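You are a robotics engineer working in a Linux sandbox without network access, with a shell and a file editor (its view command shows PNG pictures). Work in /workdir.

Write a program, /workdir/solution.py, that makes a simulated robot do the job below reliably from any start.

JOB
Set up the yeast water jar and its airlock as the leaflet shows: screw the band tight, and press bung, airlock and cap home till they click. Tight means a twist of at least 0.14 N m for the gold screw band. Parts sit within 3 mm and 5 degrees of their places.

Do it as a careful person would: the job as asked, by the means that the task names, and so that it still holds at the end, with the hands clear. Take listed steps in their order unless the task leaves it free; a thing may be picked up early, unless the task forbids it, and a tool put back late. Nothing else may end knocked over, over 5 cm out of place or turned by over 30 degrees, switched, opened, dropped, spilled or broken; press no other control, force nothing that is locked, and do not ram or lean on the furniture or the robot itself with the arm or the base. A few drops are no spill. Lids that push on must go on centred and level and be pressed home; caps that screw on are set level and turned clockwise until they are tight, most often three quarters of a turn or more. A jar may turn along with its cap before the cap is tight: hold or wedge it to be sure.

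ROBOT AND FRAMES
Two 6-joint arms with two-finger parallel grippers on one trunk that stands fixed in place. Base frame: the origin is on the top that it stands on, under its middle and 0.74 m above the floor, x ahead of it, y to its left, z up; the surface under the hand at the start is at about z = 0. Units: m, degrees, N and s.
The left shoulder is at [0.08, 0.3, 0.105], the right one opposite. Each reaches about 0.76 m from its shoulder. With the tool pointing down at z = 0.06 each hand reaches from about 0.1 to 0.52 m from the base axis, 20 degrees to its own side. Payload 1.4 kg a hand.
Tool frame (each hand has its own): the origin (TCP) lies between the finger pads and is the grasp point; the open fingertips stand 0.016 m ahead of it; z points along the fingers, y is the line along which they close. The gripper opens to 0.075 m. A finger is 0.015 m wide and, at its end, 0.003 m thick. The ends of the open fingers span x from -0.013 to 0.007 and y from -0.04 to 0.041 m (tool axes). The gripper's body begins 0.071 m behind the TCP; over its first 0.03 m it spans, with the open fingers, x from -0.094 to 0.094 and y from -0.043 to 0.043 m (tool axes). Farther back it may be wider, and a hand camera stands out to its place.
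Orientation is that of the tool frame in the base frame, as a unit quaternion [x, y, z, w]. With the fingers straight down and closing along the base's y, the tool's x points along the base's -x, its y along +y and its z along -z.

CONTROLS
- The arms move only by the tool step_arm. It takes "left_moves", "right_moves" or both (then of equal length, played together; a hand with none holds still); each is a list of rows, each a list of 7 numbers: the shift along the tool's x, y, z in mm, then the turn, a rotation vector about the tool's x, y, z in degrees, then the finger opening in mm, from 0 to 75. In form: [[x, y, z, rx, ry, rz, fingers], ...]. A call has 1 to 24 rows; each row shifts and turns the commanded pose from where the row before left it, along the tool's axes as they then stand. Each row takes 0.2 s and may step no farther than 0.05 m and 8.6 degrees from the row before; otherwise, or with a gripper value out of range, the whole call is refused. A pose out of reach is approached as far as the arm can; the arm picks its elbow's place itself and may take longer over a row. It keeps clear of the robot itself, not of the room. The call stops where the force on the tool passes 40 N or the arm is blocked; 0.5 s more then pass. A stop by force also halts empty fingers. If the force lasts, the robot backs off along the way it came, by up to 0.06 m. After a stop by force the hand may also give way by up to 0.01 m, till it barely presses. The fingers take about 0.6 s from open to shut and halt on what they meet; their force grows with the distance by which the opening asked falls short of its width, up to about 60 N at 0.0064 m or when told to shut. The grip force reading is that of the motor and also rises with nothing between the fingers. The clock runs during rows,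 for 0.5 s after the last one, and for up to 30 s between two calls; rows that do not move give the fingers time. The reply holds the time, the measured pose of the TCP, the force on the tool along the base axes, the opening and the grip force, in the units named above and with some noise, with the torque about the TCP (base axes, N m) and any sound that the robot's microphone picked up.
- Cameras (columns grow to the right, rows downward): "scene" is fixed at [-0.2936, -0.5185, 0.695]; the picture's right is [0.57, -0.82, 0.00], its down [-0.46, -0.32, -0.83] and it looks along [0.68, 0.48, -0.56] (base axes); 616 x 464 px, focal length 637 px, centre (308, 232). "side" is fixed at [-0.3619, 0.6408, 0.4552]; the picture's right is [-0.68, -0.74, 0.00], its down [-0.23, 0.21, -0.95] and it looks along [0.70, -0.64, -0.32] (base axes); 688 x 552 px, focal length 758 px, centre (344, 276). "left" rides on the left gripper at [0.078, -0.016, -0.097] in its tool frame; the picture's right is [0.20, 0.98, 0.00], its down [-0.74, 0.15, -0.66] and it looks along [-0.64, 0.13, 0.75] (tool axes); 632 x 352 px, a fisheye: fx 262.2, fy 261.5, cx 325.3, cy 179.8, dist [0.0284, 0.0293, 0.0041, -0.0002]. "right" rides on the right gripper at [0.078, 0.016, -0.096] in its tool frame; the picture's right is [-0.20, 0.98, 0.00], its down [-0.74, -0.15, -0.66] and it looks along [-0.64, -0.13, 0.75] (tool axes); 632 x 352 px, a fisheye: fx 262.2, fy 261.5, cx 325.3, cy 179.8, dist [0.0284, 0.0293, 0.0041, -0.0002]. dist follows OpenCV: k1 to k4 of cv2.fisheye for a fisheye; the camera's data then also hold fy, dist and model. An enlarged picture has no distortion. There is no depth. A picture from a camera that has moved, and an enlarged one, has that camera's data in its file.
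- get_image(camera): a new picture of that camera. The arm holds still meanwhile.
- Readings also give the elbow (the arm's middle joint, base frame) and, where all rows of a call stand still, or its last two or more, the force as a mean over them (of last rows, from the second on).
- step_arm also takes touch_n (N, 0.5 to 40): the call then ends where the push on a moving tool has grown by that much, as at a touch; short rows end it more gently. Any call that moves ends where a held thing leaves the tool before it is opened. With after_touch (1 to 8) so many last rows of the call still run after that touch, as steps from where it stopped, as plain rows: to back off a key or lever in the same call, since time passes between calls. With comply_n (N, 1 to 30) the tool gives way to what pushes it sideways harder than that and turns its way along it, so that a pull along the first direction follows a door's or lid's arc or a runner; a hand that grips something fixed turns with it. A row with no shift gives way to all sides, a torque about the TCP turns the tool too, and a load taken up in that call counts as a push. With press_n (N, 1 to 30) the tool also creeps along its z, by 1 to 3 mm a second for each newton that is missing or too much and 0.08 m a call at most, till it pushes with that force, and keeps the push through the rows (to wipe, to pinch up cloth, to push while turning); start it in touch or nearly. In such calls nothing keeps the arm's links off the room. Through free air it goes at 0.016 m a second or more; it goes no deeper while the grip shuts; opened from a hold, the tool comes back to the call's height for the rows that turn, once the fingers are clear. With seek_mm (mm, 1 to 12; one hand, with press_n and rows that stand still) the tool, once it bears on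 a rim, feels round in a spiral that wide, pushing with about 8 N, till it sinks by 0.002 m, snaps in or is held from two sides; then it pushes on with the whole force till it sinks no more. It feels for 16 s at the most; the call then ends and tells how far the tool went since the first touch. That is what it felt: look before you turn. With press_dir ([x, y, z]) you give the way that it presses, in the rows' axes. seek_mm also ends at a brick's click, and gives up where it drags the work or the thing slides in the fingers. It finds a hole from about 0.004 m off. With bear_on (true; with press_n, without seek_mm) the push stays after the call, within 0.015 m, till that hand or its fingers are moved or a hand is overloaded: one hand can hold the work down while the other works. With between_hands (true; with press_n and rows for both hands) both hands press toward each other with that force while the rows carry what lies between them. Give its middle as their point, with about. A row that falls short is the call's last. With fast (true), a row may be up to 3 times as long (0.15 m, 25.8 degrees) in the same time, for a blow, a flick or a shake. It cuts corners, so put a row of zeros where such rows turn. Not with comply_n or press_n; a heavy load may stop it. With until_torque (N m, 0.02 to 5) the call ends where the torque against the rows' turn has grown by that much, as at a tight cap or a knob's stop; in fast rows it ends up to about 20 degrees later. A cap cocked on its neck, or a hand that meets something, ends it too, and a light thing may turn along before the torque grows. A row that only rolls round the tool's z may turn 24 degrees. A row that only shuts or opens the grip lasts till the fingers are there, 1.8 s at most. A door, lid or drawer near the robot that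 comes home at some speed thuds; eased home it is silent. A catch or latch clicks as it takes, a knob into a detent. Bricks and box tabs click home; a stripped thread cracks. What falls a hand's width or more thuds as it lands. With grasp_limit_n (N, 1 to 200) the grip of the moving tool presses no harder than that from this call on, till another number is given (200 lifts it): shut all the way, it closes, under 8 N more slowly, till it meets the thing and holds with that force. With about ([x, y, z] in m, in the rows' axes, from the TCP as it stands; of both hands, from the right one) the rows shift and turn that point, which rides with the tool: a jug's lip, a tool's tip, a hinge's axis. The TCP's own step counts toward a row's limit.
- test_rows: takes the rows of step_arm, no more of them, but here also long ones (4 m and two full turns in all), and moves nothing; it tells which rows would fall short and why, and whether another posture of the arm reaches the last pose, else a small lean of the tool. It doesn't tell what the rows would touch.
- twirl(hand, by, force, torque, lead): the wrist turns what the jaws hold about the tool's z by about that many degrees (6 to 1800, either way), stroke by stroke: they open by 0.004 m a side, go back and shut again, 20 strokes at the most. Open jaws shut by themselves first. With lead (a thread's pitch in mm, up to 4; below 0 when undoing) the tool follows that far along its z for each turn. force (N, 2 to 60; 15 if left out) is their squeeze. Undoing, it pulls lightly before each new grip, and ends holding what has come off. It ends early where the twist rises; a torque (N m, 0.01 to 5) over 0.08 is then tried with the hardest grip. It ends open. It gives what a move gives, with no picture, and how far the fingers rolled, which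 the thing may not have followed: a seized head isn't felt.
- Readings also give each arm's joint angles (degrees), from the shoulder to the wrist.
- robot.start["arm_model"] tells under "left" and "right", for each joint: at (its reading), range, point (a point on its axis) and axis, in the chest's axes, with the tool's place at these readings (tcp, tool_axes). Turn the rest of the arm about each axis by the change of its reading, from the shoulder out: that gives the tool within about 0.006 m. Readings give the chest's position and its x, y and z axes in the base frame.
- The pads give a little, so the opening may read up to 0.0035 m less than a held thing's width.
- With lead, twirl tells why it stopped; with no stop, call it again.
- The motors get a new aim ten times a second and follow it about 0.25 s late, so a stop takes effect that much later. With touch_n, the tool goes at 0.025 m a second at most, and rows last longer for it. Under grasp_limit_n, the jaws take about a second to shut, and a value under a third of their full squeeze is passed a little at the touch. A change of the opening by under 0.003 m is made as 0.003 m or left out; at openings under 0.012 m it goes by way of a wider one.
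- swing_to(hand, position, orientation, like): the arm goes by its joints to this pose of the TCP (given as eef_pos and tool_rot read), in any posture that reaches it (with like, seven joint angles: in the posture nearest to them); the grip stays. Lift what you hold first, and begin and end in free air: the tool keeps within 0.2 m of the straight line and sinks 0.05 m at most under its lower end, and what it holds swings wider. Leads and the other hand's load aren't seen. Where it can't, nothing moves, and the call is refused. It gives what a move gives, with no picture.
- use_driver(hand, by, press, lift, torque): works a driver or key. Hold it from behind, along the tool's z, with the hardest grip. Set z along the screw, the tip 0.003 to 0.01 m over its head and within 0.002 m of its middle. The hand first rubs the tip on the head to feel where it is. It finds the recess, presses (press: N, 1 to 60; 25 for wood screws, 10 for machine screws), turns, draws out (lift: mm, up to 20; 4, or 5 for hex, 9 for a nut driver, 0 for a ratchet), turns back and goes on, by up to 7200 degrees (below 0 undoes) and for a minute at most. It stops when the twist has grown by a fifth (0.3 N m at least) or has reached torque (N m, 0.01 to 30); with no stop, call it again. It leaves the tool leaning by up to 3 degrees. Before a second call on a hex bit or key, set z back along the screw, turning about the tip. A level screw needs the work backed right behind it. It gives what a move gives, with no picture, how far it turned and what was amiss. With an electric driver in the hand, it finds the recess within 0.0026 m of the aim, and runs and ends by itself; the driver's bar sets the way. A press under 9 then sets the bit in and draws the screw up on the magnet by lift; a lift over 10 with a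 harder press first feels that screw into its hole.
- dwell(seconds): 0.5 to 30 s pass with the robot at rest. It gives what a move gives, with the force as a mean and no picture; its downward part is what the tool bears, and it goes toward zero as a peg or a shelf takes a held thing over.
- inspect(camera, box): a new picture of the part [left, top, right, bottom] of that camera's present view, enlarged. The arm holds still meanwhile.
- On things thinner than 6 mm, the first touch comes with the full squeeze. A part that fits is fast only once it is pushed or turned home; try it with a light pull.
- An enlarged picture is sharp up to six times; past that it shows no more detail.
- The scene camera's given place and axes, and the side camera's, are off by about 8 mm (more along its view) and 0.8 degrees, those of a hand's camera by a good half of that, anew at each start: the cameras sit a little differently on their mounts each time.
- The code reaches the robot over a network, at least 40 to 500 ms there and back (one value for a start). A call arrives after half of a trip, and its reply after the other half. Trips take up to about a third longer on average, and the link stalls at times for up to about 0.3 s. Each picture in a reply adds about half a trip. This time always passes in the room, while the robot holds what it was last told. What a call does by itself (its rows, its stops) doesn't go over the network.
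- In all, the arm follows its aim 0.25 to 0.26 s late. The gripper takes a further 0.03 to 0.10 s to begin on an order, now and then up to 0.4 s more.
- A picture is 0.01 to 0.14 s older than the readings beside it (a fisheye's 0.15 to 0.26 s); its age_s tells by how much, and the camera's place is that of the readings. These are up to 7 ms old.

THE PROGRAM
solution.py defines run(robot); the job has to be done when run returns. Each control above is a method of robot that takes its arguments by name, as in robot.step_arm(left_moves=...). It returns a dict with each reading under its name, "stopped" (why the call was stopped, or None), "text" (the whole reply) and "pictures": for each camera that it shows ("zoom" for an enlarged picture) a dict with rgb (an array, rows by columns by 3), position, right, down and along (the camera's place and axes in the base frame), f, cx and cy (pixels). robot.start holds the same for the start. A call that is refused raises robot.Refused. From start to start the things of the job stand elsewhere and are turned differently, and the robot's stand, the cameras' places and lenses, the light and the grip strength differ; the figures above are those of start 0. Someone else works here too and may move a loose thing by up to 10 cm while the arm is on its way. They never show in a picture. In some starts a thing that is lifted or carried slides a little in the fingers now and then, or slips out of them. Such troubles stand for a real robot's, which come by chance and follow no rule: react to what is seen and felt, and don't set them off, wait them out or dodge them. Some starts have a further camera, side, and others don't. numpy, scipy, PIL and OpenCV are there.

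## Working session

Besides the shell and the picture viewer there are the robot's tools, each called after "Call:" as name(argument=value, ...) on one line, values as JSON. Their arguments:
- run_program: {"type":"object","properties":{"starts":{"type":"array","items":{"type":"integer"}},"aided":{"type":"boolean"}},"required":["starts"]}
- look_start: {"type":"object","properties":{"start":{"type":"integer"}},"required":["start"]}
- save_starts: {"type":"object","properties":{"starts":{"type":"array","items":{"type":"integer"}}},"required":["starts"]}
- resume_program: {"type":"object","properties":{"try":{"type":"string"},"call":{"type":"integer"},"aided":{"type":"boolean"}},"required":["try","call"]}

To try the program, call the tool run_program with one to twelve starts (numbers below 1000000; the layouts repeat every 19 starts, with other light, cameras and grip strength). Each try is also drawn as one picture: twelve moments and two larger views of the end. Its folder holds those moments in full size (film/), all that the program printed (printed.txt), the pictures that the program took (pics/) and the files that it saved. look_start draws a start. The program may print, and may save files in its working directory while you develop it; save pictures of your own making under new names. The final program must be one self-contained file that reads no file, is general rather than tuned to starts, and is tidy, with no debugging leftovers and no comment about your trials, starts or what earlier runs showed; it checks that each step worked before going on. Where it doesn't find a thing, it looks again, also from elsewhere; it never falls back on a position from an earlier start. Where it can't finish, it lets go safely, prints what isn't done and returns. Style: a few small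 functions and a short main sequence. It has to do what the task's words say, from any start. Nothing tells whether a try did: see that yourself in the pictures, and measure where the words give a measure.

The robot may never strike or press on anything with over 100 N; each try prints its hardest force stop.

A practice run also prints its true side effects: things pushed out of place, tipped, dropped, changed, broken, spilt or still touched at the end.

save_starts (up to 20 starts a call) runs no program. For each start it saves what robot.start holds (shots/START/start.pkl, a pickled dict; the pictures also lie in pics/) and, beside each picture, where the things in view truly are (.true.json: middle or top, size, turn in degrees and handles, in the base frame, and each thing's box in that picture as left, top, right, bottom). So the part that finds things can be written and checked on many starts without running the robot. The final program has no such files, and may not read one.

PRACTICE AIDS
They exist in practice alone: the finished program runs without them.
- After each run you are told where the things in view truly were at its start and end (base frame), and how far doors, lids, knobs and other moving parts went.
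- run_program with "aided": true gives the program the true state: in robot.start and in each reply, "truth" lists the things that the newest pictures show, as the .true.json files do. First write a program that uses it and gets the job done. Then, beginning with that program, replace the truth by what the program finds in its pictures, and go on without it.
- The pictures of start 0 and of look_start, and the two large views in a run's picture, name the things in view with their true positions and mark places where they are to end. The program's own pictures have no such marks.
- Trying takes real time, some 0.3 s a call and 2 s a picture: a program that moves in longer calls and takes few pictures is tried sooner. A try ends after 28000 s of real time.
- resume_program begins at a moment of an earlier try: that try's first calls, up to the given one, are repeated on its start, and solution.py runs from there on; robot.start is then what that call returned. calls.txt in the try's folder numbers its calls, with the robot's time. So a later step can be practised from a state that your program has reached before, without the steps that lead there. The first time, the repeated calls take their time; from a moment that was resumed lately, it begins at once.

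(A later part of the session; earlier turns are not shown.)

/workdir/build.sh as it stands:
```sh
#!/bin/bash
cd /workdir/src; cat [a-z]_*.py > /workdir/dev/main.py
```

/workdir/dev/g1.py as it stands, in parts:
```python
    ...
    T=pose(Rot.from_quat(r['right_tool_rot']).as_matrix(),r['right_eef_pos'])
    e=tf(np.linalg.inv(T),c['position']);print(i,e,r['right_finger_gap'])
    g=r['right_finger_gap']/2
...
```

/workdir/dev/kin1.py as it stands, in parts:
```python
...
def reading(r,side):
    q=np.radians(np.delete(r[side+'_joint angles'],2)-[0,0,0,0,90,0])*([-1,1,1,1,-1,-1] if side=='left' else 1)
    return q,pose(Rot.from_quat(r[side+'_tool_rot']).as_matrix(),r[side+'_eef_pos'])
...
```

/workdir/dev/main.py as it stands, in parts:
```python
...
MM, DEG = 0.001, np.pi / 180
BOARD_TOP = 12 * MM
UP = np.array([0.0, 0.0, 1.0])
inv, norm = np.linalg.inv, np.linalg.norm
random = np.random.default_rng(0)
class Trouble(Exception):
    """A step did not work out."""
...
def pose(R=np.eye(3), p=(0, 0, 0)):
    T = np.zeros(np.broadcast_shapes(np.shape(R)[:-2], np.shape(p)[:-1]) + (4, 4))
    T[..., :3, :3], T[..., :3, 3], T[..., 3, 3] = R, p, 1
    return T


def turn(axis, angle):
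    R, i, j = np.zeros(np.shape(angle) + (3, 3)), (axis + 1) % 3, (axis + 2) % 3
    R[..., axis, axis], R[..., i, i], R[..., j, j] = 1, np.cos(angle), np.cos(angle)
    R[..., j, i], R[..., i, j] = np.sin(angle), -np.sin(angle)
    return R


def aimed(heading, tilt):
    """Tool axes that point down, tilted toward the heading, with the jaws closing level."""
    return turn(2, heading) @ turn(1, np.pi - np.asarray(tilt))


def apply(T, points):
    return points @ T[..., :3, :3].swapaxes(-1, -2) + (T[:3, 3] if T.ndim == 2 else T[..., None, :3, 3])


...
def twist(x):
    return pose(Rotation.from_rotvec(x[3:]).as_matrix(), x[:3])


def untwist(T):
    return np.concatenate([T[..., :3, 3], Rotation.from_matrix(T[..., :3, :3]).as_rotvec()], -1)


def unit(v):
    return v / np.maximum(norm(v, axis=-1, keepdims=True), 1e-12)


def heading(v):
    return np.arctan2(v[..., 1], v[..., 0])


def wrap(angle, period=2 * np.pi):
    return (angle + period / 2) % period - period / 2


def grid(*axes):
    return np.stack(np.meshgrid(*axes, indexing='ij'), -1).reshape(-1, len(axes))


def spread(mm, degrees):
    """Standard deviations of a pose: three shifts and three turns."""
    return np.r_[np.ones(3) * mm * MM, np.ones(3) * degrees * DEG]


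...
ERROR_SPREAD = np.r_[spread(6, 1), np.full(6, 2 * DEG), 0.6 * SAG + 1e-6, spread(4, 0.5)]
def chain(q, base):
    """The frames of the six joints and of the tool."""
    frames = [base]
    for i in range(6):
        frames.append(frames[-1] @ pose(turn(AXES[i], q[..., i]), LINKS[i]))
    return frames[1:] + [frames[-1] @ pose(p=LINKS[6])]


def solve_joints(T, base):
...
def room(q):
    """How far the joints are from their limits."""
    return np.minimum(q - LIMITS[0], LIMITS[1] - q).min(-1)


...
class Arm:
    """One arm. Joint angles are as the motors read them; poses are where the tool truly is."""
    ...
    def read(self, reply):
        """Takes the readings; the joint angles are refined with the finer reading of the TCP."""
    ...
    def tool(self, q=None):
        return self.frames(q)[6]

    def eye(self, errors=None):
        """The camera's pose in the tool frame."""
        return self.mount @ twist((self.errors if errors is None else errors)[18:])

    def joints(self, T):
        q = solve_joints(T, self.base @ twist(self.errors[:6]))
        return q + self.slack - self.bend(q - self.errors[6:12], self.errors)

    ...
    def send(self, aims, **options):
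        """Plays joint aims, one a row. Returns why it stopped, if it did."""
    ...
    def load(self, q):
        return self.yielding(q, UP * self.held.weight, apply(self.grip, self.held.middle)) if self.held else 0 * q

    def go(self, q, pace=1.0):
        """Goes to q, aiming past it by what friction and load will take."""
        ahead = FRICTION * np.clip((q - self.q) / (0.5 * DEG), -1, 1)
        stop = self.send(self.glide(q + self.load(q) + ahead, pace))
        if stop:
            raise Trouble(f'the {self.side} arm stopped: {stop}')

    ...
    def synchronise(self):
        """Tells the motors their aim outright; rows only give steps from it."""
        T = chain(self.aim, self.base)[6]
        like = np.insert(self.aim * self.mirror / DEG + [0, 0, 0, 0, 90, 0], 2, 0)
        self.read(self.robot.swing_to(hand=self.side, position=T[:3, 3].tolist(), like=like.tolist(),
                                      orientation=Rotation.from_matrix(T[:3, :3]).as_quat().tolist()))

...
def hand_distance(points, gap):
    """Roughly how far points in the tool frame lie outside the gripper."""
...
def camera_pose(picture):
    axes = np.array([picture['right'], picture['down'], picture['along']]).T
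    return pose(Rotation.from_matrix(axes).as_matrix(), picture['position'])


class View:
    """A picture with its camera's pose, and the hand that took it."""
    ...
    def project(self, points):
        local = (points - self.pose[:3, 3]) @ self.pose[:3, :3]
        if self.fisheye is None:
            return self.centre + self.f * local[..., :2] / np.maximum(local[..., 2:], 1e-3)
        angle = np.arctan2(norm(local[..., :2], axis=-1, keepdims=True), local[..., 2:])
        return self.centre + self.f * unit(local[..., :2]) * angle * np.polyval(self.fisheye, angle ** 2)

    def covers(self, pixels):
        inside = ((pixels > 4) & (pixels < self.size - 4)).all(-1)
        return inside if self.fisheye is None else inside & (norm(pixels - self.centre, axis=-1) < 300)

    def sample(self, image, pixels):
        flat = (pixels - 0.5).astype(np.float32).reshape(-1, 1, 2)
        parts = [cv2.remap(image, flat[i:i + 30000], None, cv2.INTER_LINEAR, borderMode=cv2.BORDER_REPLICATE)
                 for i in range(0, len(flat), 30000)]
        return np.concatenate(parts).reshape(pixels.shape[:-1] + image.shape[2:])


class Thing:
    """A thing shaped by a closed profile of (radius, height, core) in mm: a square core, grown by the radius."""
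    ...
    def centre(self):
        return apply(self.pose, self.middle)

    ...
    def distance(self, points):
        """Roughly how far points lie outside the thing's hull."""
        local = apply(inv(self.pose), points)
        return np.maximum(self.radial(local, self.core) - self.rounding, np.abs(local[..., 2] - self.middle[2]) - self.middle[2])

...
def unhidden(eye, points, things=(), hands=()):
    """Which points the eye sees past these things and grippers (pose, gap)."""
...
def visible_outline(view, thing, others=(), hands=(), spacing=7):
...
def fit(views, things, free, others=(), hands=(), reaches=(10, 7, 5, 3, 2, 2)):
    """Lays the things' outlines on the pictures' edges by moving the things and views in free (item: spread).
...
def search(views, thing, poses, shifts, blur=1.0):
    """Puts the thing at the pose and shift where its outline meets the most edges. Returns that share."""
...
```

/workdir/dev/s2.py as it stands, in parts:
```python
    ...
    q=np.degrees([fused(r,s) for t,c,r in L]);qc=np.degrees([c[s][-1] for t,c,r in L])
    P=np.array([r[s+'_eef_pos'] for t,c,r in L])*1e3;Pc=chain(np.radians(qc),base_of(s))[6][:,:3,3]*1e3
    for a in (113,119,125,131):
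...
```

View /workdir/pics/w.png

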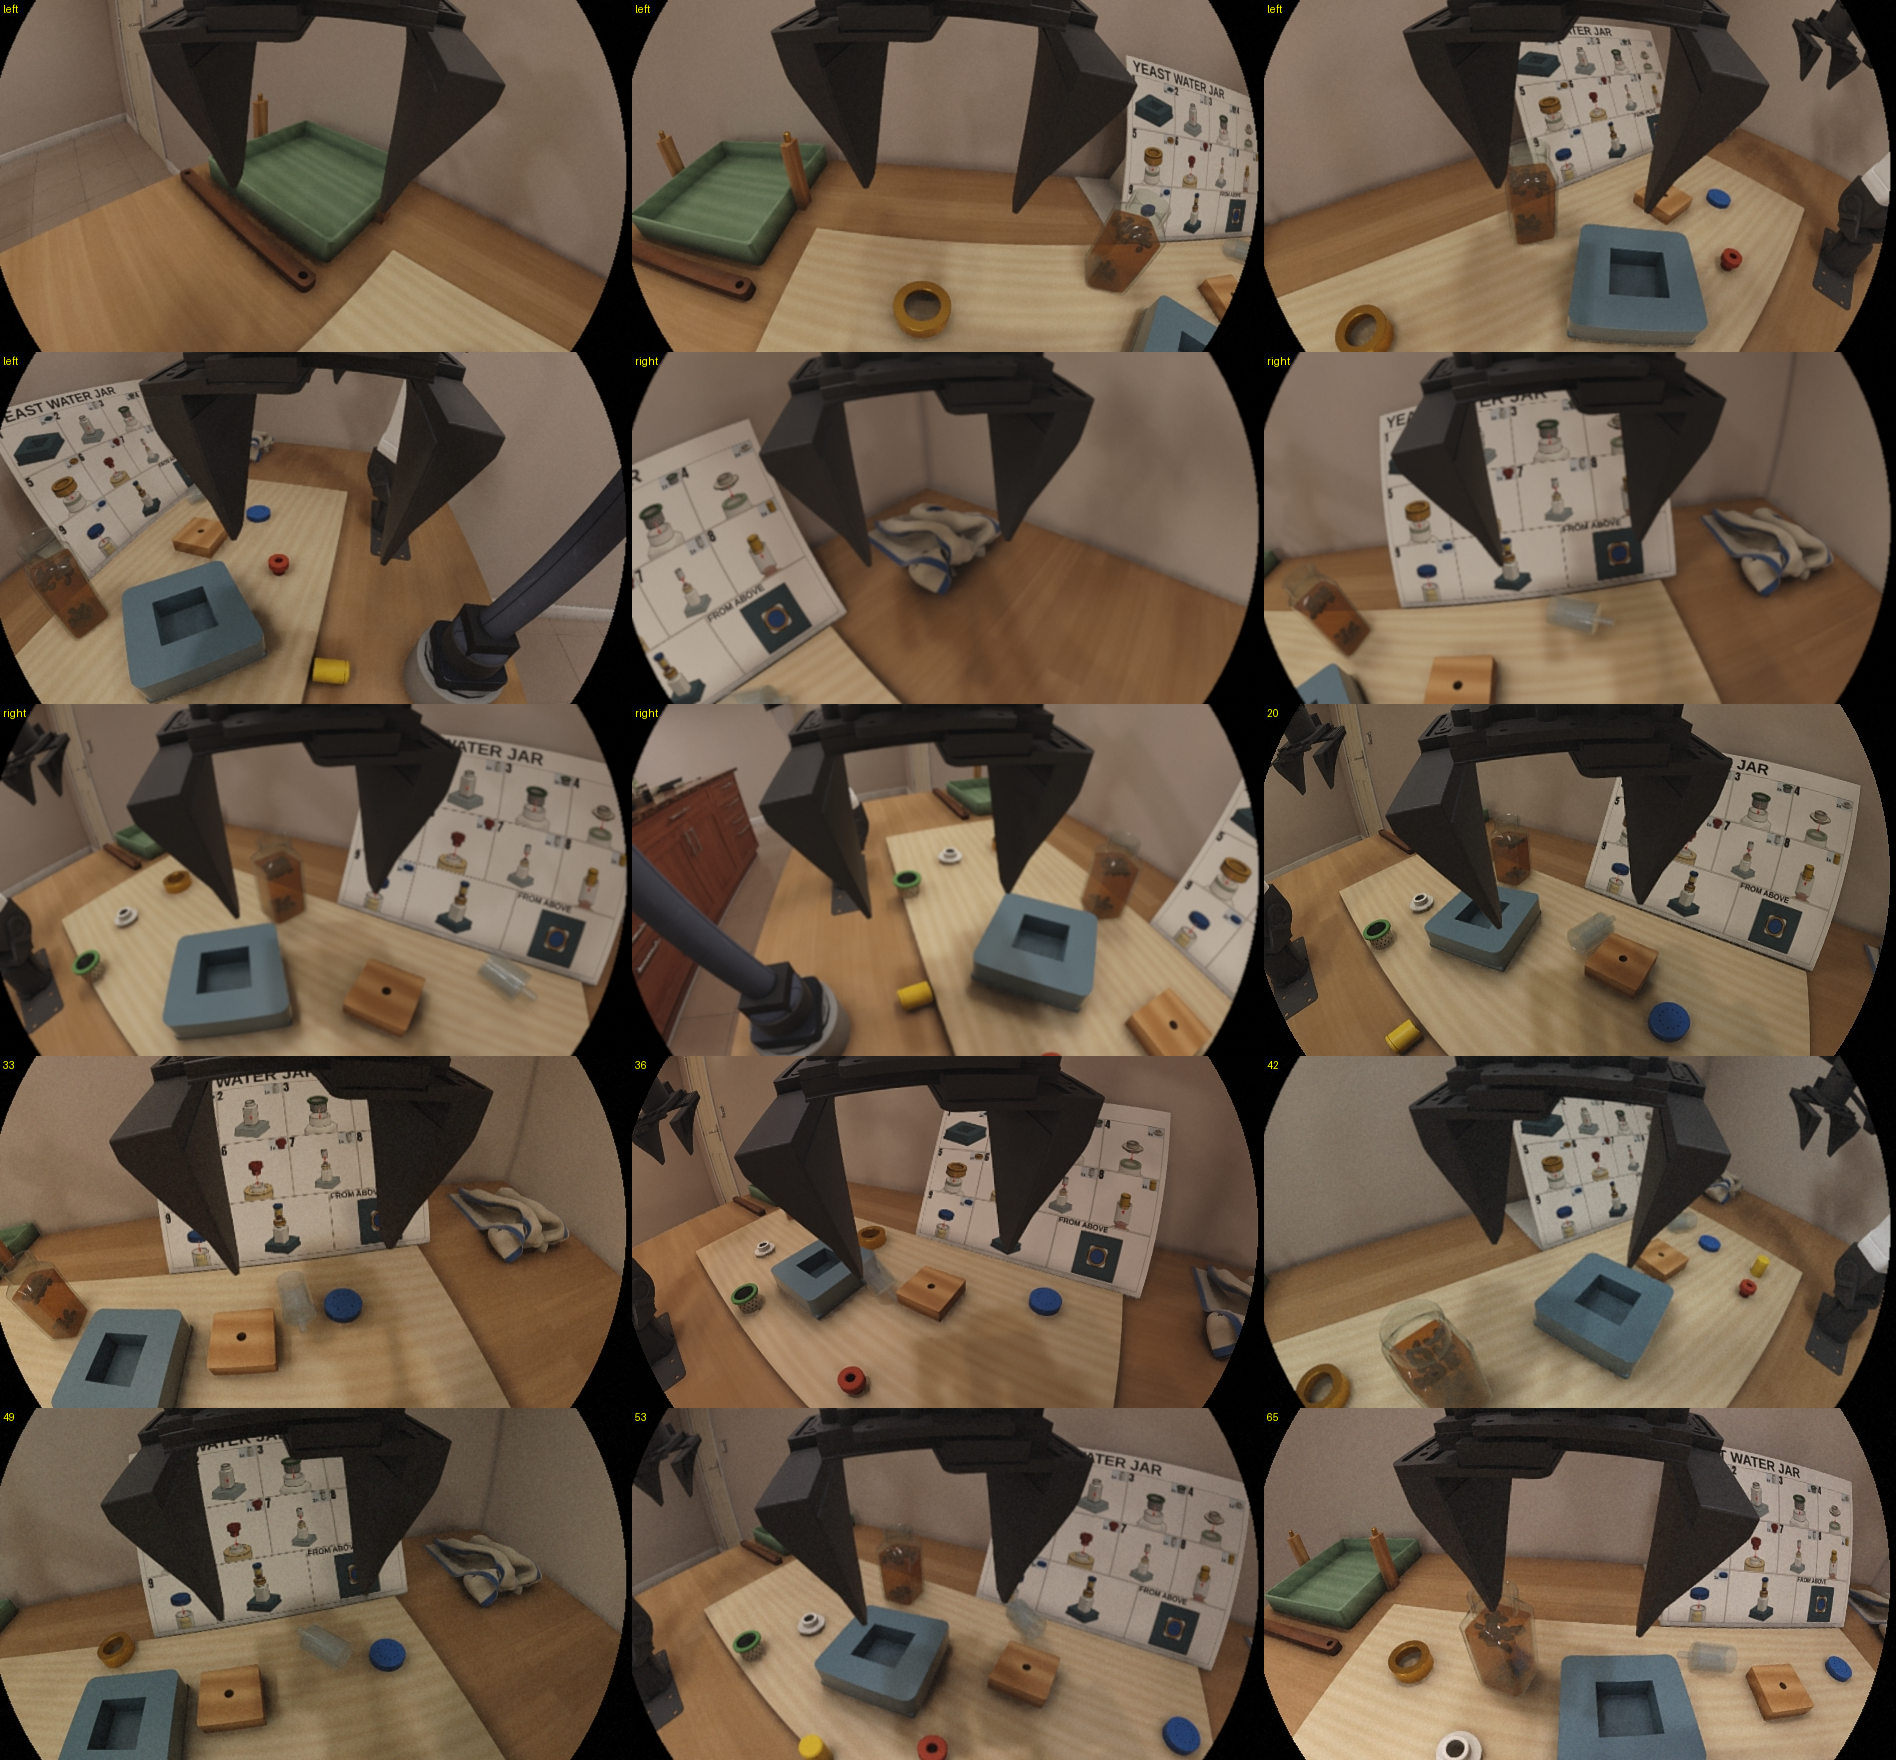

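```bash
cd /workdir; cat > dev/tr.py <<'E'
import json,glob,numpy as np
NAMES=dict(stand='blue jar stand',jar='yeast water jar',strainer='green-rimmed raisin strainer',disc='white lid disc',band='gold screw band',bung='rubber bung',airlock='clear airlock',float='yellow float',cap='blue vent cap',rest='airlock rest',board='airlock board')
def layout(s):
    th={}
    for f in glob.glob(f'/workdir/shots/{s%19}/pics/*.true.json'):
        for t in json.load(open(f))['things']: th[t['name']]=t
    return {k:th.get(n) for k,n in NAMES.items()}
E
cat > dev/col1.py <<'E'
import sys;sys.path.insert(0,'/workdir/dev')
from main import *
from tr import *
import pickle
np.set_printoptions(linewidth=200,suppress=True,precision=2)
def hue(rgb):
    l=np.log(rgb.astype(np.float32)+8);return np.stack([l[...,0]-l[...,1],l[...,2]-l[...,1],l[...,1]],-1)
for d in sorted(glob.glob('/workdir/runs/010*')):
    s=int(d.split('start')[1]);st,o=pickle.load(open(d+'/views.pkl','rb'));L=layout(s)
    class R: start=st
    for side in ('left','right'):
        a=Arm(R,side);B=[];S=[]
        for sd,p,sl,gap in o:
            if sd!=side: continue
            v=View(p,camera_pose(p),a);h=hue(v.rgb)
            P=np.c_[grid(np.arange(.24,.46,.01),np.arange(-.2,.35,.01)),np.full(23*55,.012)[:len(grid(np.arange(.24,.46,.01),np.arange(-.2,.35,.01)))]]
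            u=v.project(P);k=v.covers(u)&(u[:,1]<150);b=v.sample(h,u[k]) if k.any() else np.zeros((0,3));B.append(b)
            P=np.array(L['stand']['centre'])+np.c_[grid(np.arange(-.05,.05,.01),np.arange(-.05,.05,.01)),np.full(100,.02)];u=v.project(P);k=v.covers(u)&(u[:,1]<160)
            if k.any(): S.append(v.sample(h,u[k]))
        B=np.vstack(B);S=np.vstack(S);m=np.median(B,0);S=S[S[:,0]<m[0]-.15]
        print(s,side,m,np.std(B[np.abs(B-m)[:,0]<.1],0),np.median(S,0)-m,np.std(S,0),[round(np.median(b[:,2]),2) for b in np.array_split(B,3)])
E
python3 dev/col1.py
```

```text
20 left [ 0.09 -0.23  4.81] [0.02 0.04 0.2 ] [-0.3   0.28 -0.56] [0.04 0.03 0.35] [np.float32(4.83), np.float32(4.82), np.float32(4.8)]
20 right [ 0.14 -0.26  4.73] [0.03 0.04 0.29] [-0.3   0.29 -0.16] [0.03 0.02 0.42] [np.float64(4.8), np.float64(4.62), np.float64(4.84)]
33 left [ 0.12 -0.29  4.95] [0.03 0.04 0.22] [-0.27  0.29 -0.32] [0.03 0.02 0.38] [np.float32(4.99), np.float32(4.95), np.float32(4.92)]
33 right [ 0.14 -0.26  4.81] [0.03 0.04 0.3 ] [-0.24  0.26 -0.3 ] [0.03 0.03 0.42] [np.float64(4.85), np.float64(4.8), np.float64(4.79)]
36 left [ 0.18 -0.26  4.67] [0.03 0.06 0.21] [-0.3   0.3  -0.35] [0.03 0.03 0.31] [np.float32(4.54), np.float32(4.73), np.float32(4.79)]
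36 right [ 0.21 -0.26  4.77] [0.03 0.05 0.23] [-0.29  0.3  -0.73] [0.03 0.03 0.46] [np.float64(4.9), np.float64(4.63), np.float64(4.82)]
37 left [ 0.14 -0.25  4.87] [0.03 0.03 0.18] [-0.29  0.3  -0.42] [0.02 0.02 0.32] [np.float32(4.94), np.float32(4.84), np.float32(4.79)]
37 right [ 0.14 -0.25  4.84] [0.03 0.04 0.25] [-0.27  0.29 -0.14] [0.02 0.02 0.41] [np.float64(4.97), np.float64(4.76), np.float64(4.81)]
42 left [ 0.09 -0.21  4.87] [0.03 0.03 0.23] [-0.32  0.3  -0.22] [0.03 0.02 0.35] [np.float32(4.94), np.float32(4.72), np.float32(4.91)]
42 right [ 0.07 -0.22  4.68] [0.03 0.04 0.35] [-0.29  0.28 -0.16] [0.03 0.02 0.4 ] [np.float64(4.81), np.float64(4.61), np.float64(4.73)]
49 left [ 0.13 -0.24  4.93] [0.02 0.07 0.22] [-0.32  0.3  -0.33] [0.04 0.03 0.34] [np.float32(4.96), np.float32(4.87), np.float32(5.0)]
49 right [ 0.12 -0.27  4.66] [0.03 0.07 0.32] [-0.28  0.27 -0.36] [0.04 0.03 0.39] [np.float64(4.86), np.float64(4.53), np.float64(4.64)]
53 left [ 0.12 -0.22  4.78] [0.02 0.04 0.23] [-0.32  0.3  -0.31] [0.02 0.02 0.35] [np.float32(4.93), np.float32(4.65), np.float32(4.73)]
53 right [ 0.16 -0.22  4.72] [0.03 0.04 0.29] [-0.3   0.29 -0.09] [0.03 0.02 0.37] [np.float64(4.86), np.float64(4.64), np.float64(4.76)]
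65 left [ 0.15 -0.22  4.96] [0.03 0.07 0.22] [-0.3   0.29 -0.28] [0.03 0.03 0.34] [np.float32(4.91), np.float32(4.9), np.float32(5.05)]
65 right [ 0.14 -0.22  5.01] [0.03 0.05 0.23] [-0.28  0.28 -0.16] [0.01 0.01 0.02] [np.float64(4.99), np.float64(4.95), np.float64(5.06)]
```

```bash
cd /workdir/src; cat > d_cell.py <<'E'
# ---------------------------------------------------------------- the things

def make_things():
    """Shapes stand on z = 0, as in the finished jar. Colours are log(red/green), log(blue/green) against the board."""
    things = [
        Thing('board', [(0, 0), (1, 0, 169), (1, 12, 169), (0, 12)], faint=[1], long=419 / 169),
        Thing('rest', [(0, 0), (2, 0, 33), (2, 22, 33), (5.5, 22), (5.5, 2), (0, 2)], faint=[1]),
        Thing('stand', [(0, 0), (12.5, 0, 52.5), (12.5, 40, 52.5), (0, 40, 29.73), (0, 12.5, 29.73), (0, 12.5)], faint=[1]),
        Thing('jar', [(0, 0), (2, 0, 27), (2, 95, 27), (23, 104), (23, 126), (20, 126), (20, 104), (0, 104)], clear=True),
        Thing('strainer', [(0, 0), (19, 0), (19, 25), (23.25, 25), (23.25, 29), (16.4, 29), (16.4, 2), (0, 2)]),
        Thing('disc', [(9, 0), (15.5, 0), (15.5, 7), (23, 7), (23, 9.5), (13.5, 9.5), (13.5, 20), (9, 20)]),
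        Thing('band', [(24, 0), (28.5, 0), (28.5, 20.5), (18, 20.5), (18, 18), (24, 18)]),
        Thing('bung', [(5, 0), (8.75, 0), (8.75, 13), (14, 13), (14, 23), (5, 23)]),
        Thing('airlock', [(0, 0), (4.7, 0), (4.7, 20), (19, 20), (19, 75), (17.5, 75), (17.5, 24), (0, 24)], clear=True),
        Thing('float', [(10.5, 0), (12, 0), (12, 35), (0, 35), (0, 33), (10.5, 33)]),
        Thing('cap', [(19.5, 0), (22.5, 0), (22.5, 12), (0, 12), (0, 10), (19.5, 10)])]
    return {thing.name: thing for thing in things}


COLOURS = {'stand': (-0.29, 0.29)}


# ---------------------------------------------------------------- keeping clear

def hand_spheres(gap):
    """The gripper as (x, y, z, radius) in the tool frame."""
    finger = [(x, side * (gap / 2 / MM + y), z, 0)
              for z, back, thick in [(16, -4, 3), (8, -11, 4), (0, -17, 6), (-12, -27, 10), (-25, -38, 14), (-40, -55, 19), (-55, -94, 25)]
              for x in np.linspace(back, 7, int((7 - back) / 12) + 2) for y in (0, thick) for side in (-1, 1)]
    palm = [(x, y, -73, 15) for x in np.linspace(-82, -5, 5) for y in np.linspace(-1, 1, 5) * (12 + gap / 2 / MM)]
    return np.array(finger + palm + [(-44, 0, z, 32) for z in (-105, -135, -165)] + [(35, 0, -102, 20), (75, 0, -100, 30)]) * MM


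LINK_SPHERES = [(0, 0, -70, 65), (0, 0, 0, 60), (1, 0, 70, 45), (1, 0, 135, 45), (1, 0, 200, 45), (2, 0, 0, 55),
                (2, -55, 40, 50), (2, -60, 110, 45), (2, -60, 180, 45), (3, 0, 0, 50), (3, -60, 74, 40)]


def arm_spheres(arm, q, gap):
    """Middles and radii of spheres that fill the links, the gripper and what it holds."""
    frames, hand = arm.frames(q), hand_spheres(gap)
    if arm.held:
        rings = grid(np.arange(8) * np.pi / 4, np.linspace(0, arm.held.height, 4))
        out = turn(2, rings[:, 0])[:, :, 0]
        load = out * arm.held.rounding + np.round(out) * arm.held.core + rings[:, 1:] * UP
        hand = np.vstack([hand, np.c_[apply(arm.grip, load), np.zeros(len(load))]])
    links = [apply(frames[i], np.array([[x, 0, z]]) * MM) for i, x, z, _ in LINK_SPHERES]
    return np.concatenate([*links, apply(frames[6], hand[:, :3])], -2), np.r_[np.array(LINK_SPHERES)[:, 3] * MM, hand[:, 3]]


class Cell:
    """The two arms and what is known about the things."""

    def __init__(self, robot):
        self.arms = [Arm(robot, 'left'), Arm(robot, 'right')]
        self.things = make_things()
        self.surveyed = False

    def __getattr__(self, name):
        return self.things[name]

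    def other(self, arm):
        return self.arms[arm is self.arms[0]]

    def standing(self, *but):
        held = [arm.held for arm in self.arms]
        return [thing for thing in self.things.values() if thing.pose is not None and thing not in (*held, *but)]

    def clearance(self, arm, q, gap=None, ignore=()):
        """The least distance between the arm at q (one or many) and everything else."""
        points, radii = arm_spheres(arm, q, arm.gap if gap is None else gap)
        root, points, root_radii, radii = points[..., :5, :], points[..., 7:, :], radii[:5], radii[7:]
        x, y, z = np.moveaxis(points, -1, 0)
        gaps = [z, np.hypot(x + 0.03, y) - 0.08]
        if self.surveyed:
            far, side, _ = np.moveaxis(apply(inv(self.board.pose), points) - [0.175, 0, 0], -1, 0)
            gaps += [0.89 * (0.5 * z - far), np.maximum(0.44 - np.abs(side), z - 0.14)]      # leaflet, things beside the board
            gaps += [thing.distance(points) for thing in self.standing(*ignore)]
        else:
            gaps += [z - 0.14, 0.89 * (0.5 * z + 0.49 - x)]
        other, other_radii = arm_spheres(self.other(arm), self.other(arm).q, 75 * MM)
        coarse = (other_radii > 0) | (np.arange(len(other)) % 5 == 0)
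        squares = (points ** 2).sum(-1)[..., None] - 2 * points @ other[coarse].T + (other[coarse] ** 2).sum(-1)
        gaps.append((np.sqrt(np.abs(squares)) - other_radii[coarse]).min(-1) - 20 * MM)
        own = (norm(points[..., 4:, None, :] - root[..., None, :, :], axis=-1) - root_radii).min(-1) - radii[4:]
        return np.minimum((np.min(gaps, 0) - radii).min(-1), own.min(-1))

    def passable(self, arm, a, b, margin):
        """Whether the joints can go straight from a to b; close to an end, its own clearance will do."""
        travel = 0.45 * np.abs(b - a)[:4].sum() + 0.15 * np.abs(b - a)[4:].sum()
        t = np.linspace(0, 1, int(travel / 0.02) + 3)
        path = a + t[:, None] * (b - a)
        if arm.held is self.jar and (arm.tool(path) @ arm.grip)[:, 2, 2].min() < np.cos(12 * DEG):
            return False
        gaps = self.clearance(arm, path)
        return (gaps > np.minimum(margin, np.minimum(gaps[0] + 0.1 * travel * t, gaps[-1] + 0.1 * travel * (1 - t)) - 1e-3)).all()

    def waypoints(self, arm, goal, count):
        """Postures high up and about the way to the goal, nearest first."""
        T = arm.tool(arm.q + random.uniform(-0.1, 1.1, (count, 1)) * (goal - arm.q))
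        out = (T[:, :3, 3] - arm.base[:3, 3]) * [1, 1, 0]
        p = T[:, :3, 3] + UP * random.uniform(0, 0.2, (count, 1)) + out * random.uniform(-0.4, 0.1, (count, 1))
        tilt = np.arccos(-T[:, 2, 2]) + random.uniform(-10, 30, count) * DEG
        R = aimed(heading(T[:, :3, 1]) - np.pi / 2, tilt)
        if arm.held is self.jar:
            R = turn(2, heading(T[:, :3, 1]) - heading(arm.tool()[:3, 1])) @ arm.tool()[:3, :3]
        q = arm.joints(pose(R, p))
        q = q[room(q) > 2 * DEG]
        q = q[self.clearance(arm, q) > 25 * MM]
        return q[np.argsort(effort(q - arm.q) + effort(q - goal))]

    def route(self, arm, goal):
        for margin in (20 * MM, 10 * MM):
            if self.passable(arm, arm.q, goal, margin):
                return [goal]
            first, last = [], []
            for via in self.waypoints(arm, goal, 400)[:60]:
                ends = self.passable(arm, arm.q, via, margin), self.passable(arm, via, goal, margin)
                if all(ends):
                    return [via, goal]
                first, last = first + [via] * int(ends[0]), last + [via] * int(ends[1])
            for a in first[:8]:
                for b in last[:8]:
                    if self.passable(arm, a, b, margin):
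                        return [a, b, goal]
        raise Trouble(f'the {arm.side} arm has no free way')

    def travel(self, arm, goal):
        for q in self.route(arm, goal):
            arm.go(q, 0.5 if arm.held is self.jar else 0.8)

    def park(self, arm):
        self.travel(arm, posture(arm, 0.25, 0.25, 45, 45, 25))

    def viewpoints(self, arm, point, distances, elevations, count=4000):
        """Postures whose camera has the point ahead of the fingers, and the camera's places."""
        pick = lambda low, high: random.uniform(low, high, count)
        R = aimed(heading(point - arm.base[:3, 3]) + pick(-80, 80) * DEG, pick(-15, 70) * DEG) @ turn(2, pick(-40, 40) * DEG)
        sight = unit(np.c_[pick(-0.45, 0.45), pick(-0.45, -0.2), np.ones(count)]) * pick(*distances)[:, None]
        T = pose(R, point - (R @ apply(arm.eye(), sight)[..., None])[..., 0])
        q, eyes = arm.joints(T), (T @ arm.eye())[:, :3, 3]
        elevation = np.arcsin(unit(eyes - point)[:, 2]) / DEG
        keep = (room(q) > 4 * DEG) & (elevation > elevations[0]) & (elevation < elevations[1])
        q, eyes = q[keep][:400], eyes[keep][:400]
        keep = self.clearance(arm, q) > 25 * MM
        return q[keep], eyes[keep]


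def effort(change):
    return norm(change * [2, 2, 2, 1, 1, 0.5], axis=-1)


def posture(arm, reach, height, bearing, head, tilt):
    """Joints for a TCP at this reach and height; bearing and heading (degrees) count toward the arm's own side."""
    p = arm.base[:3, 3] * [1, 1, 0] + turn(2, arm.sign * bearing * DEG) @ [reach, 0, height]
    return arm.joints(pose(aimed(arm.sign * head * DEG, tilt * DEG), p))


E
cat > e_find.py <<'E'
# ---------------------------------------------------------------- finding things

def hues(rgb):
    logs = np.log(cv2.GaussianBlur(rgb.astype(np.float32), (0, 0), 1.0) + 8)
    return logs[..., [0, 2]] - logs[..., 1:2]


def seen_hues(view, points):
    """The hues at these points, and which of them the picture shows past the fingers."""
    pixels = view.project(points)
    seen = view.covers(pixels) & (view.sample(view.smooth, pixels).max(-1) > 0.08)
    rays = view.pose[:3, 3] + unit(points[seen] - view.pose[:3, 3])[:, None] * np.arange(0.06, 0.17, 0.004)[:, None]
    seen[seen] = hand_distance(apply(view.arm.eye() @ inv(view.pose), rays), view.gap).min(1) > 3 * MM
    return view.sample(hues(view.rgb), pixels), seen


def colour_spots(views, thing, height, size):
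    """Places at this height where the views show the thing's colour over about this size, best first."""
    step, xs, ys = 0.005, np.arange(0.08, 0.58, 0.005), np.arange(-0.55, 0.65, 0.005)
    points = np.c_[grid(xs, ys), np.full(len(xs) * len(ys), height)]
    votes, weights = np.zeros(len(points)), np.full(len(points), 1.0)
    for view in views:
        hue, seen = seen_hues(view, points)
        colour = np.array(COLOURS[thing.name])
        weight = seen / norm(points - view.pose[:3, 3], axis=1) ** 2
        votes += weight * np.exp(-(norm(hue - view.arm.wood - colour, axis=1) / (0.35 * norm(colour))) ** 2)
        weights += weight
    score = cv2.GaussianBlur((votes / weights).reshape(len(xs), -1), (0, 0), size / step / 3).ravel()
    spots = []
    while len(spots) < 4 and score.max() > 0.05:
        spots.append(points[score.argmax()])
        score[norm(points - spots[-1], axis=1) < size + 0.02] = 0
    return spots


def overview(cell, arm):
    """Pictures of the whole board from one arm."""
    views = []
    for place in [(0.22, 0.18, 12, 12, 8), (0.24, 0.19, -25, -25, 12), (0.27, 0.20, -60, -70, 16)]:
        cell.travel(arm, posture(arm, *place))
        views.append(steady_look(arm))
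    middle = np.c_[grid(np.arange(0.24, 0.46, 0.01), np.arange(-0.2, 0.35, 0.01)), np.zeros(23 * 55)[:1265]]
    arm.wood = np.median(np.vstack([hue[seen] for hue, seen in (seen_hues(view, middle) for view in views)]), 0)
    return views


def steady_look(arm, *field):
    arm.send([arm.q + arm.load(arm.q)])
    return arm.look(*field)


def sideways(view, point, reach, step):
    """Shifts of a point across the line of sight."""
    ahead = unit(point - view.pose[:3, 3])
    across = unit(np.cross(ahead, UP))
    return grid(*[np.arange(-reach, reach + 1e-6, step)] * 2) @ [across, np.cross(ahead, across)]


def sight_stand(view, stand, rough):
    """Where this view has the stand, in the camera's frame; rough says that its place is known only roughly."""
    known = stand.pose
    if rough:
        poses = known @ pose(turn(2, np.arange(-45, 45, 7.5) * DEG))
        search([view], stand, poses, sideways(view, stand.centre(), 0.04, 0.004), 4)
    else:
        search([view], stand, [known], sideways(view, stand.centre(), 0.02, 0.002), 2)
    share = fit([view], [stand], {stand: spread(20, 5)}, reaches=(24, 18, 12, 8, 6, 4, 3, 2, 2))[0]
    found, stand.pose = stand.pose, known
    return inv(view.pose) @ found if share > 0.5 else None


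def adjust_arms(cell, sights):
    """Finds the arms' errors and the stand's place that explain the sights best. Returns the worst misfit."""
    stand = cell.stand.pose

    def misfits(x):
        placed, out = stand @ twist(np.array([*x[48:50], 0, 0, 0, x[50]])), []
        for arm, errors in zip(cell.arms, x[:48].reshape(2, -1) * ERROR_SPREAD):
            if any(view.arm is arm for view, _ in sights):
                q, slack, seen = map(np.array, zip(*[(view.q, view.slack, T) for view, T in sights if view.arm is arm]))
                off = untwist(inv(arm.frames(q, errors, slack)[6] @ arm.eye(errors) @ seen) @ placed)
                off[:, 5] = wrap(off[:, 5], np.pi / 2)
                out.append(off / spread(0.4, 0.12))
        return np.r_[np.vstack(out).ravel(), x[:48]]

    solved = least_squares(misfits, np.r_[np.concatenate([arm.errors / ERROR_SPREAD for arm in cell.arms]), 0, 0, 0])
    for arm, errors in zip(cell.arms, solved.x[:48].reshape(2, -1) * ERROR_SPREAD):
        arm.errors = errors
    cell.stand.pose = stand @ twist(np.array([*solved.x[48:50], 0, 0, 0, solved.x[50]]))
    return np.abs(solved.fun[:-48]).max()


E
sed -i 's/np.zeros(23 \* 55)\[:1265\]\]/np.zeros(1)]/' e_find.py
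python3 - <<'E'
s=open('/workdir/src/e_find.py').read()
s=s.replace("middle = np.c_[grid(np.arange(0.24, 0.46, 0.01), np.arange(-0.2, 0.35, 0.01)), np.zeros(1)]","middle = grid(np.arange(0.24, 0.46, 0.01), np.arange(-0.2, 0.35, 0.01), [BOARD_TOP])")
s=s.replace("points = np.c_[grid(xs, ys), np.full(len(xs) * len(ys), height)]","points = grid(xs, ys, [height])")
s=s.replace("""                off = untwist(inv(arm.frames(q, errors, slack)[6] @ arm.eye(errors) @ seen) @ placed)
                off[:, 5] = wrap(off[:, 5], np.pi / 2)
                out.append(off / spread(0.4, 0.12))
""","""                off = inv(placed) @ arm.frames(q, errors, slack)[6] @ arm.eye(errors) @ seen
                out.append(untwist(squared(off) @ pose(p=0.04 * UP)) - np.r_[0.04 * UP, 0, 0, 0])
""").replace("np.vstack(out).ravel()","(np.vstack(out) / spread(0.4, 0.12)).ravel()")
s+='''def squared(T):
    """The pose turned about its own z by the quarter turns that bring it nearest to no turn."""
    angle = heading(T[..., :3, 0])
    return T @ pose(turn(2, wrap(angle, np.pi / 2) - angle))


def calibrate(cell, arm, sights, count=7):
    """Views the stand from postures that differ as much as they can."""
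    tried = []
    while sum(view.arm is arm for view, _ in sights) < count:
        if len(tried) > 2 * count:
            raise Trouble('the stand is not where it seemed to be')
        known = sum(view.arm is arm for view, _ in sights)
        q, _ = cell.viewpoints(arm, cell.stand.centre(), (0.22, 0.33), (30, 80))
        novelty = np.min([norm((q - old) * [2, 2, 2, 1, 1.5, 0.7], axis=1) for old in tried], 0) if known > 1 else 0
        tried.append(q[(novelty - 0.15 * effort(q - arm.q) + random.uniform(0, 0.02, len(q))).argmax()])
        cell.travel(arm, tried[-1])
        view = steady_look(arm, cell.stand.centre(), 0.28 if known < 2 else 0.21)
        seen = sight_stand(view, cell.stand, not known)
        if seen is not None:
            sights.append((view, seen))
            misfit = adjust_arms(cell, sights)
            note('calib', arm.side, np.round(arm.q / DEG), misfit)


def rise(cell):
    for arm in cell.arms:
        T = arm.tool()
        arm.go(arm.joints(pose(T[:3, :3] @ turn(1, -12 * DEG), [*T[:2, 3], 0.19])), 0.6)
        cell.park(arm)
        arm.synchronise()


def note(*a):
    print(*[np.round(x, 2) if isinstance(x, (float, np.ndarray)) else x for x in a])


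'''
open('/workdir/src/e_find.py','w').write(s)
E
/workdir/build.sh; cd /workdir
cat > dev/rec.py <<'E'
"""development: records every picture"""
import pickle,main,numpy as np
np.set_printoptions(linewidth=200,suppress=True,precision=2)
REC=[];TAG=['']
_look=main.Arm.look
def look(self,*a):
    v=_look(self,*a)
    p=dict(rgb=v.rgb,f=v.f[0],fy=v.f[1],cx=v.centre[0],cy=v.centre[1])
    if v.fisheye: p.update(model='fisheye',dist=np.array(v.fisheye[:4][::-1]))
    REC.append(dict(tag=TAG[0],side=self.side,pic=p,q=v.q,slack=v.slack,gap=v.gap,pose=v.pose.copy(),errors=self.errors.copy(),t=self.reply['time_s']));v.n=len(REC)-1
    return v
main.Arm.look=look
def dump(robot,cell,**k): pickle.dump(dict(start=robot.start,rec=REC,errors=[a.errors for a in cell.arms],poses={n:t.pose for n,t in cell.things.items()},**k),open('rec.pkl','wb'))
def load(d):
    D=pickle.load(open(d+'/rec.pkl','rb'))
    class R: start=D['start']
    cell=main.Cell(R)
    for a,e in zip(cell.arms,D['errors']): a.errors=e
    for n,T in D['poses'].items(): cell.things[n].pose=T
    V=[]
    for r in D['rec']:
        a=cell.arms[r['side']=='right'];a.q,a.slack,a.gap=r['q'],r['slack'],r['gap']
        v=main.View(r['pic'],a.tool()@a.eye(),a);v.tag=r['tag'];v.r=r;V.append(v)
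    return cell,V,D
def draw(v,things,others=(),hands=(),scale=1,spacing=6):
    import cv2
    im=cv2.resize(v.rgb,None,fx=scale,fy=scale,interpolation=cv2.INTER_CUBIC).copy()
    for t in things:
        P,_=main.visible_outline(v,t,[*things,*others],hands,spacing)
        for p in (v.project(main.apply(t.pose,P))*scale).astype(int): im[p[1],p[0]]=(0,255,255)
    return im
E
cat > solution.py <<'E'
import sys;sys.path.insert(0,'/workdir/dev')
from main import *
from rec import *
import tr,os,time
def run(robot):
    cell=Cell(robot);L=tr.layout(int(os.getcwd().split('start')[-1]))
    try:
        rise(cell);sights=[];views=[]
        for arm in cell.arms:
            TAG[0]='over';views+=overview(cell,arm)
            if cell.stand.pose is None:
                p=colour_spots(views,cell.stand,.05,.13)[0];cell.stand.pose=pose(p=[*p[:2],BOARD_TOP]);note(p*1e3)
            TAG[0]='cal';calibrate(cell,arm,sights);cell.park(arm)
        note(cell.stand.pose[:3,3]*1e3,heading(cell.stand.pose[:3,0])/DEG,L['stand']['centre'],L['stand']['yaw'],time.process_time())
        for n,t in L.items():
            th=cell.things[n];R=turn(2,t['yaw']*DEG+(np.pi/2 if n=='board' else 0))@turn(1,-t['tilt']*DEG)
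            if n!='stand': th.pose=pose(R,np.array(t['centre'])-R@th.middle)
        cell.surveyed=True
        for arm in cell.arms:
            for n in ('jar','strainer','disc','band','bung','airlock','float','cap'):
                th=cell.things[n];P=th.centre();TAG[0]=n
                if (P[1]>.05)!=(arm.sign>0): continue
                done=[]
                for el in ((55,85),(30,50),(15,30),(5,25)):
                    q,eyes=cell.viewpoints(arm,P,(.15+th.height/2,.22+th.height/2),el)
                    ok=np.array([unhidden(e,P[None]+[[0,0,0],[0,0,-th.height*.4],[0,0,th.height*.4]],cell.standing(th)).all() for e in eyes[:40]],bool)
                    if not ok.any(): note('skip',n,el);continue
                    q,eyes=q[:40][ok],eyes[:40][ok]
                    k=(np.min([norm(unit(eyes-P)-d,axis=1) for d in done],0)-.1*effort(q-arm.q) if done else -effort(q-arm.q)).argmax();done.append(unit(eyes[k]-P))
                    try: cell.travel(arm,q[k])
                    except Trouble as e: note(n,e,q[k]/DEG);continue
                    steady_look(arm,P,np.hypot(th.height,2*th.radius)*1.05+.012)
            cell.park(arm)
    finally: dump(robot,cell)
E
cat > dev/fake.py <<'E'
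"""an ideal robot without pictures, to shake out plain bugs"""
import pickle,numpy as np,main
from main import *
class Fake:
    def __init__(s,n):
        s.start=pickle.load(open(f'/workdir/shots/{n%19}/start.pkl','rb'));s.r=dict(s.start);s.a={k:Arm(s,k) for k in ('left','right')};s.T={k:chain(a.q,a.base)[6] for k,a in s.a.items()};s.t=0
    def rep(s):
        for k,a in s.a.items():
            q=solve_joints(s.T[k],a.base);s.r[k+'_joint angles']=np.insert(q*a.mirror/DEG+[0,0,0,0,90,0],2,0);s.r[k+'_eef_pos']=s.T[k][:3,3]
        return dict(s.r,stopped=None,text='',time_s=s.t)
    def step_arm(s,left_moves=(),right_moves=(),**k):
        for sd,m in (('left',left_moves),('right',right_moves)):
            for r in m:
                assert norm(r[:3])<=50 and norm(r[3:6])<=8.6,r
                s.T[sd]=s.T[sd]@twist(np.array(r[:6])*spread(1,1));s.t+=.2;s.r[sd+'_finger_gap']=r[6]/1e3
        s.t+=.7;return s.rep()
    def swing_to(s,**k): return s.rep()
E
python3 - <<'E'
import sys,time;sys.path.insert(0,'/workdir/dev')
from fake import *
r=Fake(0);c=Cell(r);rise(c)
for a in c.arms:
  for place in [(0.22, 0.18, 12, 12, 8), (0.24, 0.19, -25, -25, 12), (0.27, 0.20, -60, -70, 16)]:
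    q=posture(a,*place);note(q/DEG,room(q)/DEG,c.clearance(a,q)*1e3,len(c.route(a,q)));c.travel(a,q)
  t=time.time();q,e=c.viewpoints(a,np.array([.4,0.1,.03]),(.22,.33),(30,80));note(len(q),time.time()-t,q.min(0)/DEG,q.max(0)/DEG)
  for k in range(5): t=time.time();n=len(c.route(a,q[k]));c.travel(a,q[k]);note(n,time.time()-t)
  c.park(a)
print(r.t)
E
```

```text
[ 1.215e+01 -7.960e+00  9.786e+01  8.136e+01 -8.000e-02  8.000e-02] 6.64 23.18 1
[-2.515e+01 -6.700e+00  9.447e+01  7.961e+01  8.000e-02 -8.000e-02] 8.39 32.9 2
[-60.02  -3.33  89.2   77.65   2.87   9.83] 10.35 42.69 1
34 0.12 [-59.16 -15.6   60.06  57.28 -28.19 -87.41] [ -6.93  23.4  104.39  83.95  32.66  46.65]
1 0.01
1 0.01
1 0.01
1 0.01
1 0.01
[-1.215e+01 -7.960e+00  9.786e+01  8.136e+01  8.000e-02 -8.000e-02] 6.64 23.18 1
[ 2.515e+01 -6.700e+00  9.447e+01  7.961e+01 -8.000e-02  8.000e-02] 8.39 32.9 2
[60.02 -3.43 89.26 77.59 -2.87 -9.83] 10.41 42.7 1
32 0.06 [ 33.23   1.7   40.26  44.57 -29.48 -69.11] [68.83 36.85 90.14 82.57 28.8  60.9 ]
1 0.01
1 0.01
1 0.01
1 0.01
1 0.01
52.40000000000016
```

```bash
cd /workdir; sed -i 's/count=4000/count=20000/' src/d_cell.py; ./build.sh
```

```text
(no output)
```

Call:
run_program(starts=[38,37], aided=true)

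```text
start 38: the program ran to its end; ended at 264 s after 170 calls; force stops 0; side effects: none; picture: runs/011_start38/film.png
truly, at the start (base frame, m): blue jar stand middle [0.335, 0.037, 0.032], turned 177.0 degrees; yeast water jar middle [0.444, 0.188, 0.075], turned 178.0 degrees; green-rimmed raisin strainer middle [0.225, 0.233, 0.027], turned -21.0 degrees; white lid disc middle [0.31, 0.33, 0.022], turned -90.0 degrees; yellow float middle [0.25, -0.186, 0.03], turned -43.0 degrees; gold screw band middle [0.385, 0.278, 0.022], turned -8.0 degrees; rubber bung middle [0.212, 0.076, 0.024], turned -100.0 degrees; clear airlock middle [0.344, -0.156, 0.031], turned 12.0 degrees; blue vent cap middle [0.344, -0.229, 0.018], turned -39.0 degrees; airlock rest middle [0.41, -0.095, 0.023], turned -90.0 degrees; airlock board middle [0.37, 0.07, 0.006], turned -90.0 degrees; airlock leaflet middle [0.645, -0.17, 0.133], turned -90.0 degrees; napkin middle [0.548, -0.566, 0.026], its own corners [[0.475, -0.494, 0.001], [0.531, -0.618, 0.001], [0.5, -0.659, 0.01], [0.69, -0.5, 0.003]], 23% lying open; dark trug handle middle [0.425, 0.69, 0.008], turned -90.0 degrees; trug middle [0.593, 0.667, 0.065], turned -93.0 degrees
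truly, at the end (base frame, m): blue jar stand middle [0.335, 0.037, 0.032], turned 177.0 degrees; yeast water jar middle [0.444, 0.188, 0.075], turned 178.0 degrees; green-rimmed raisin strainer middle [0.225, 0.233, 0.027], turned -21.0 degrees; white lid disc middle [0.31, 0.33, 0.022], turned -90.0 degrees; yellow float middle [0.25, -0.186, 0.03], turned -43.0 degrees; gold screw band middle [0.385, 0.278, 0.022], turned -8.0 degrees; rubber bung middle [0.212, 0.076, 0.024], turned -100.0 degrees; clear airlock middle [0.344, -0.156, 0.031], turned 12.0 degrees; blue vent cap middle [0.344, -0.229, 0.018], turned -39.0 degrees; dark trug handle middle [0.425, 0.69, 0.008], turned -90.0 degrees; napkin middle [0.548, -0.566, 0.026], its own corners [[0.475, -0.494, 0.001], [0.531, -0.618, 0.001], [0.5, -0.659, 0.01], [0.69, -0.5, 0.003]], 23% lying open
[325.  35.  50.]
calib left [-54.  -3.  91.  79.  -4.   7.] 0.06
calib left [-56.  -5.  95.  68.   2.   9.] 0.41
calib left [-21.  24.  60.  83.  20.  71.] 1.34
calib left [-25.  -8.  97.  80.  32.  58.] 1.24
calib left [-43. -27. 115.  54.  20.  13.] 1.51
calib left [-69.  16.  71.  74. -32. -80.] 1.62
calib left [-31.  12.  75.  82.  -1.  10.] 1.48
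calib right [ 58.  -0.  86.  74.  -5. -30.] 1.48
calib right [56. -0. 87. 66.  1. 26.] 1.48
calib right [76. 27. 54. 80. 29. 72.] 1.48
calib right [57. 30. 50. 77. -9. 11.] 1.48
calib right [ 33.  14.  74.  82. -22. -93.] 1.48
calib right [ 37.  35.  41.  84. -14. -65.] 1.67
calib right [ 38.  22.  64.  81.  -3. -31.] 1.58
[327.89  35.57  12.  ] -3.95 [0.335, 0.037, 0.032] 177.0 8.05
skip airlock (55, 85)
skip airlock (30, 50)
skip airlock (15, 30)
skip airlock (5, 25)

start 37: the program crashed; ended at 35 s after 24 calls; force stops 0; side effects: none; picture: runs/011_start37/film.png
truly, at the start (base frame, m): blue jar stand middle [0.284, 0.014, 0.032], turned -135.0 degrees; yeast water jar middle [0.433, 0.05, 0.075], turned -109.0 degrees; green-rimmed raisin strainer middle [0.162, 0.205, 0.027], turned 35.0 degrees; white lid disc middle [0.26, 0.28, 0.022], turned -90.0 degrees; yellow float middle [0.129, 0.014, 0.012], turned 95.0 degrees; gold screw band middle [0.383, 0.282, 0.022], turned -90.0 degrees; rubber bung middle [0.221, -0.114, 0.024], turned 2.0 degrees; clear airlock middle [0.435, -0.28, 0.031], turned -117.0 degrees; blue vent cap middle [0.301, -0.244, 0.018], turned -23.0 degrees; airlock rest middle [0.36, -0.145, 0.023], turned -90.0 degrees; airlock leaflet middle [0.595, -0.22, 0.133], turned -90.0 degrees; airlock board middle [0.32, 0.02, 0.006], turned -90.0 degrees; napkin middle [0.498, -0.616, 0.026], its own corners [[0.425, -0.544, 0.001], [0.481, -0.668, 0.001], [0.45, -0.709, 0.01], [0.64, -0.55, 0.003]], 23% lying open; dark trug handle middle [0.375, 0.64, 0.008], turned -90.0 degrees; trug middle [0.542, 0.63, 0.065], turned -89.0 degrees
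truly, at the end (base frame, m): blue jar stand middle [0.284, 0.014, 0.032], turned -135.0 degrees; yeast water jar middle [0.433, 0.05, 0.075], turned -109.0 degrees; green-rimmed raisin strainer middle [0.162, 0.205, 0.027], turned 35.0 degrees; white lid disc middle [0.26, 0.28, 0.022], turned -90.0 degrees; yellow float middle [0.129, 0.014, 0.012], turned 95.0 degrees; gold screw band middle [0.383, 0.282, 0.022], turned -90.0 degrees; rubber bung middle [0.221, -0.114, 0.024], turned 2.0 degrees; clear airlock middle [0.435, -0.28, 0.031], turned -117.0 degrees; blue vent cap middle [0.301, -0.244, 0.018], turned -23.0 degrees; airlock board middle [0.32, 0.02, 0.006], turned -90.0 degrees; airlock rest middle [0.36, -0.145, 0.023], turned -90.0 degrees; napkin middle [0.498, -0.616, 0.026], its own corners [[0.425, -0.544, 0.001], [0.481, -0.668, 0.001], [0.45, -0.709, 0.01], [0.64, -0.55, 0.003]], 23% lying open; airlock leaflet middle [0.595, -0.22, 0.133], turned -90.0 degrees
[285.  20.  50.]
calib left [-58.  -1.  88.  78.  11.  22.] 0.04
calib left [-57.   0.  90.  82.   9.  48.] 0.62
calib left [-68.  21.  62.  82. -11. -56.] 1.99
Traceback (most recent call last):
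  File "solution.py", line 13, in run
    TAG[0]='cal';calibrate(cell,arm,sights);cell.park(arm)
                 ~~~~~~~~~^^^^^^^^^^^^^^^^^
  File "/workdir/dev/main.py", line 741, in calibrate
    cell.travel(arm, tried[-1])
    ~~~~~~~~~~~^^^^^^^^^^^^^^^^
  File "/workdir/dev/main.py", line 604, in travel
    for q in self.route(arm, goal):
             ~~~~~~~~~~^^^^^^^^^^^
  File "/workdir/dev/main.py", line 601, in route
    raise Trouble(f'the {arm.side} arm has no free way')
main.Trouble: the left arm has no free way
```

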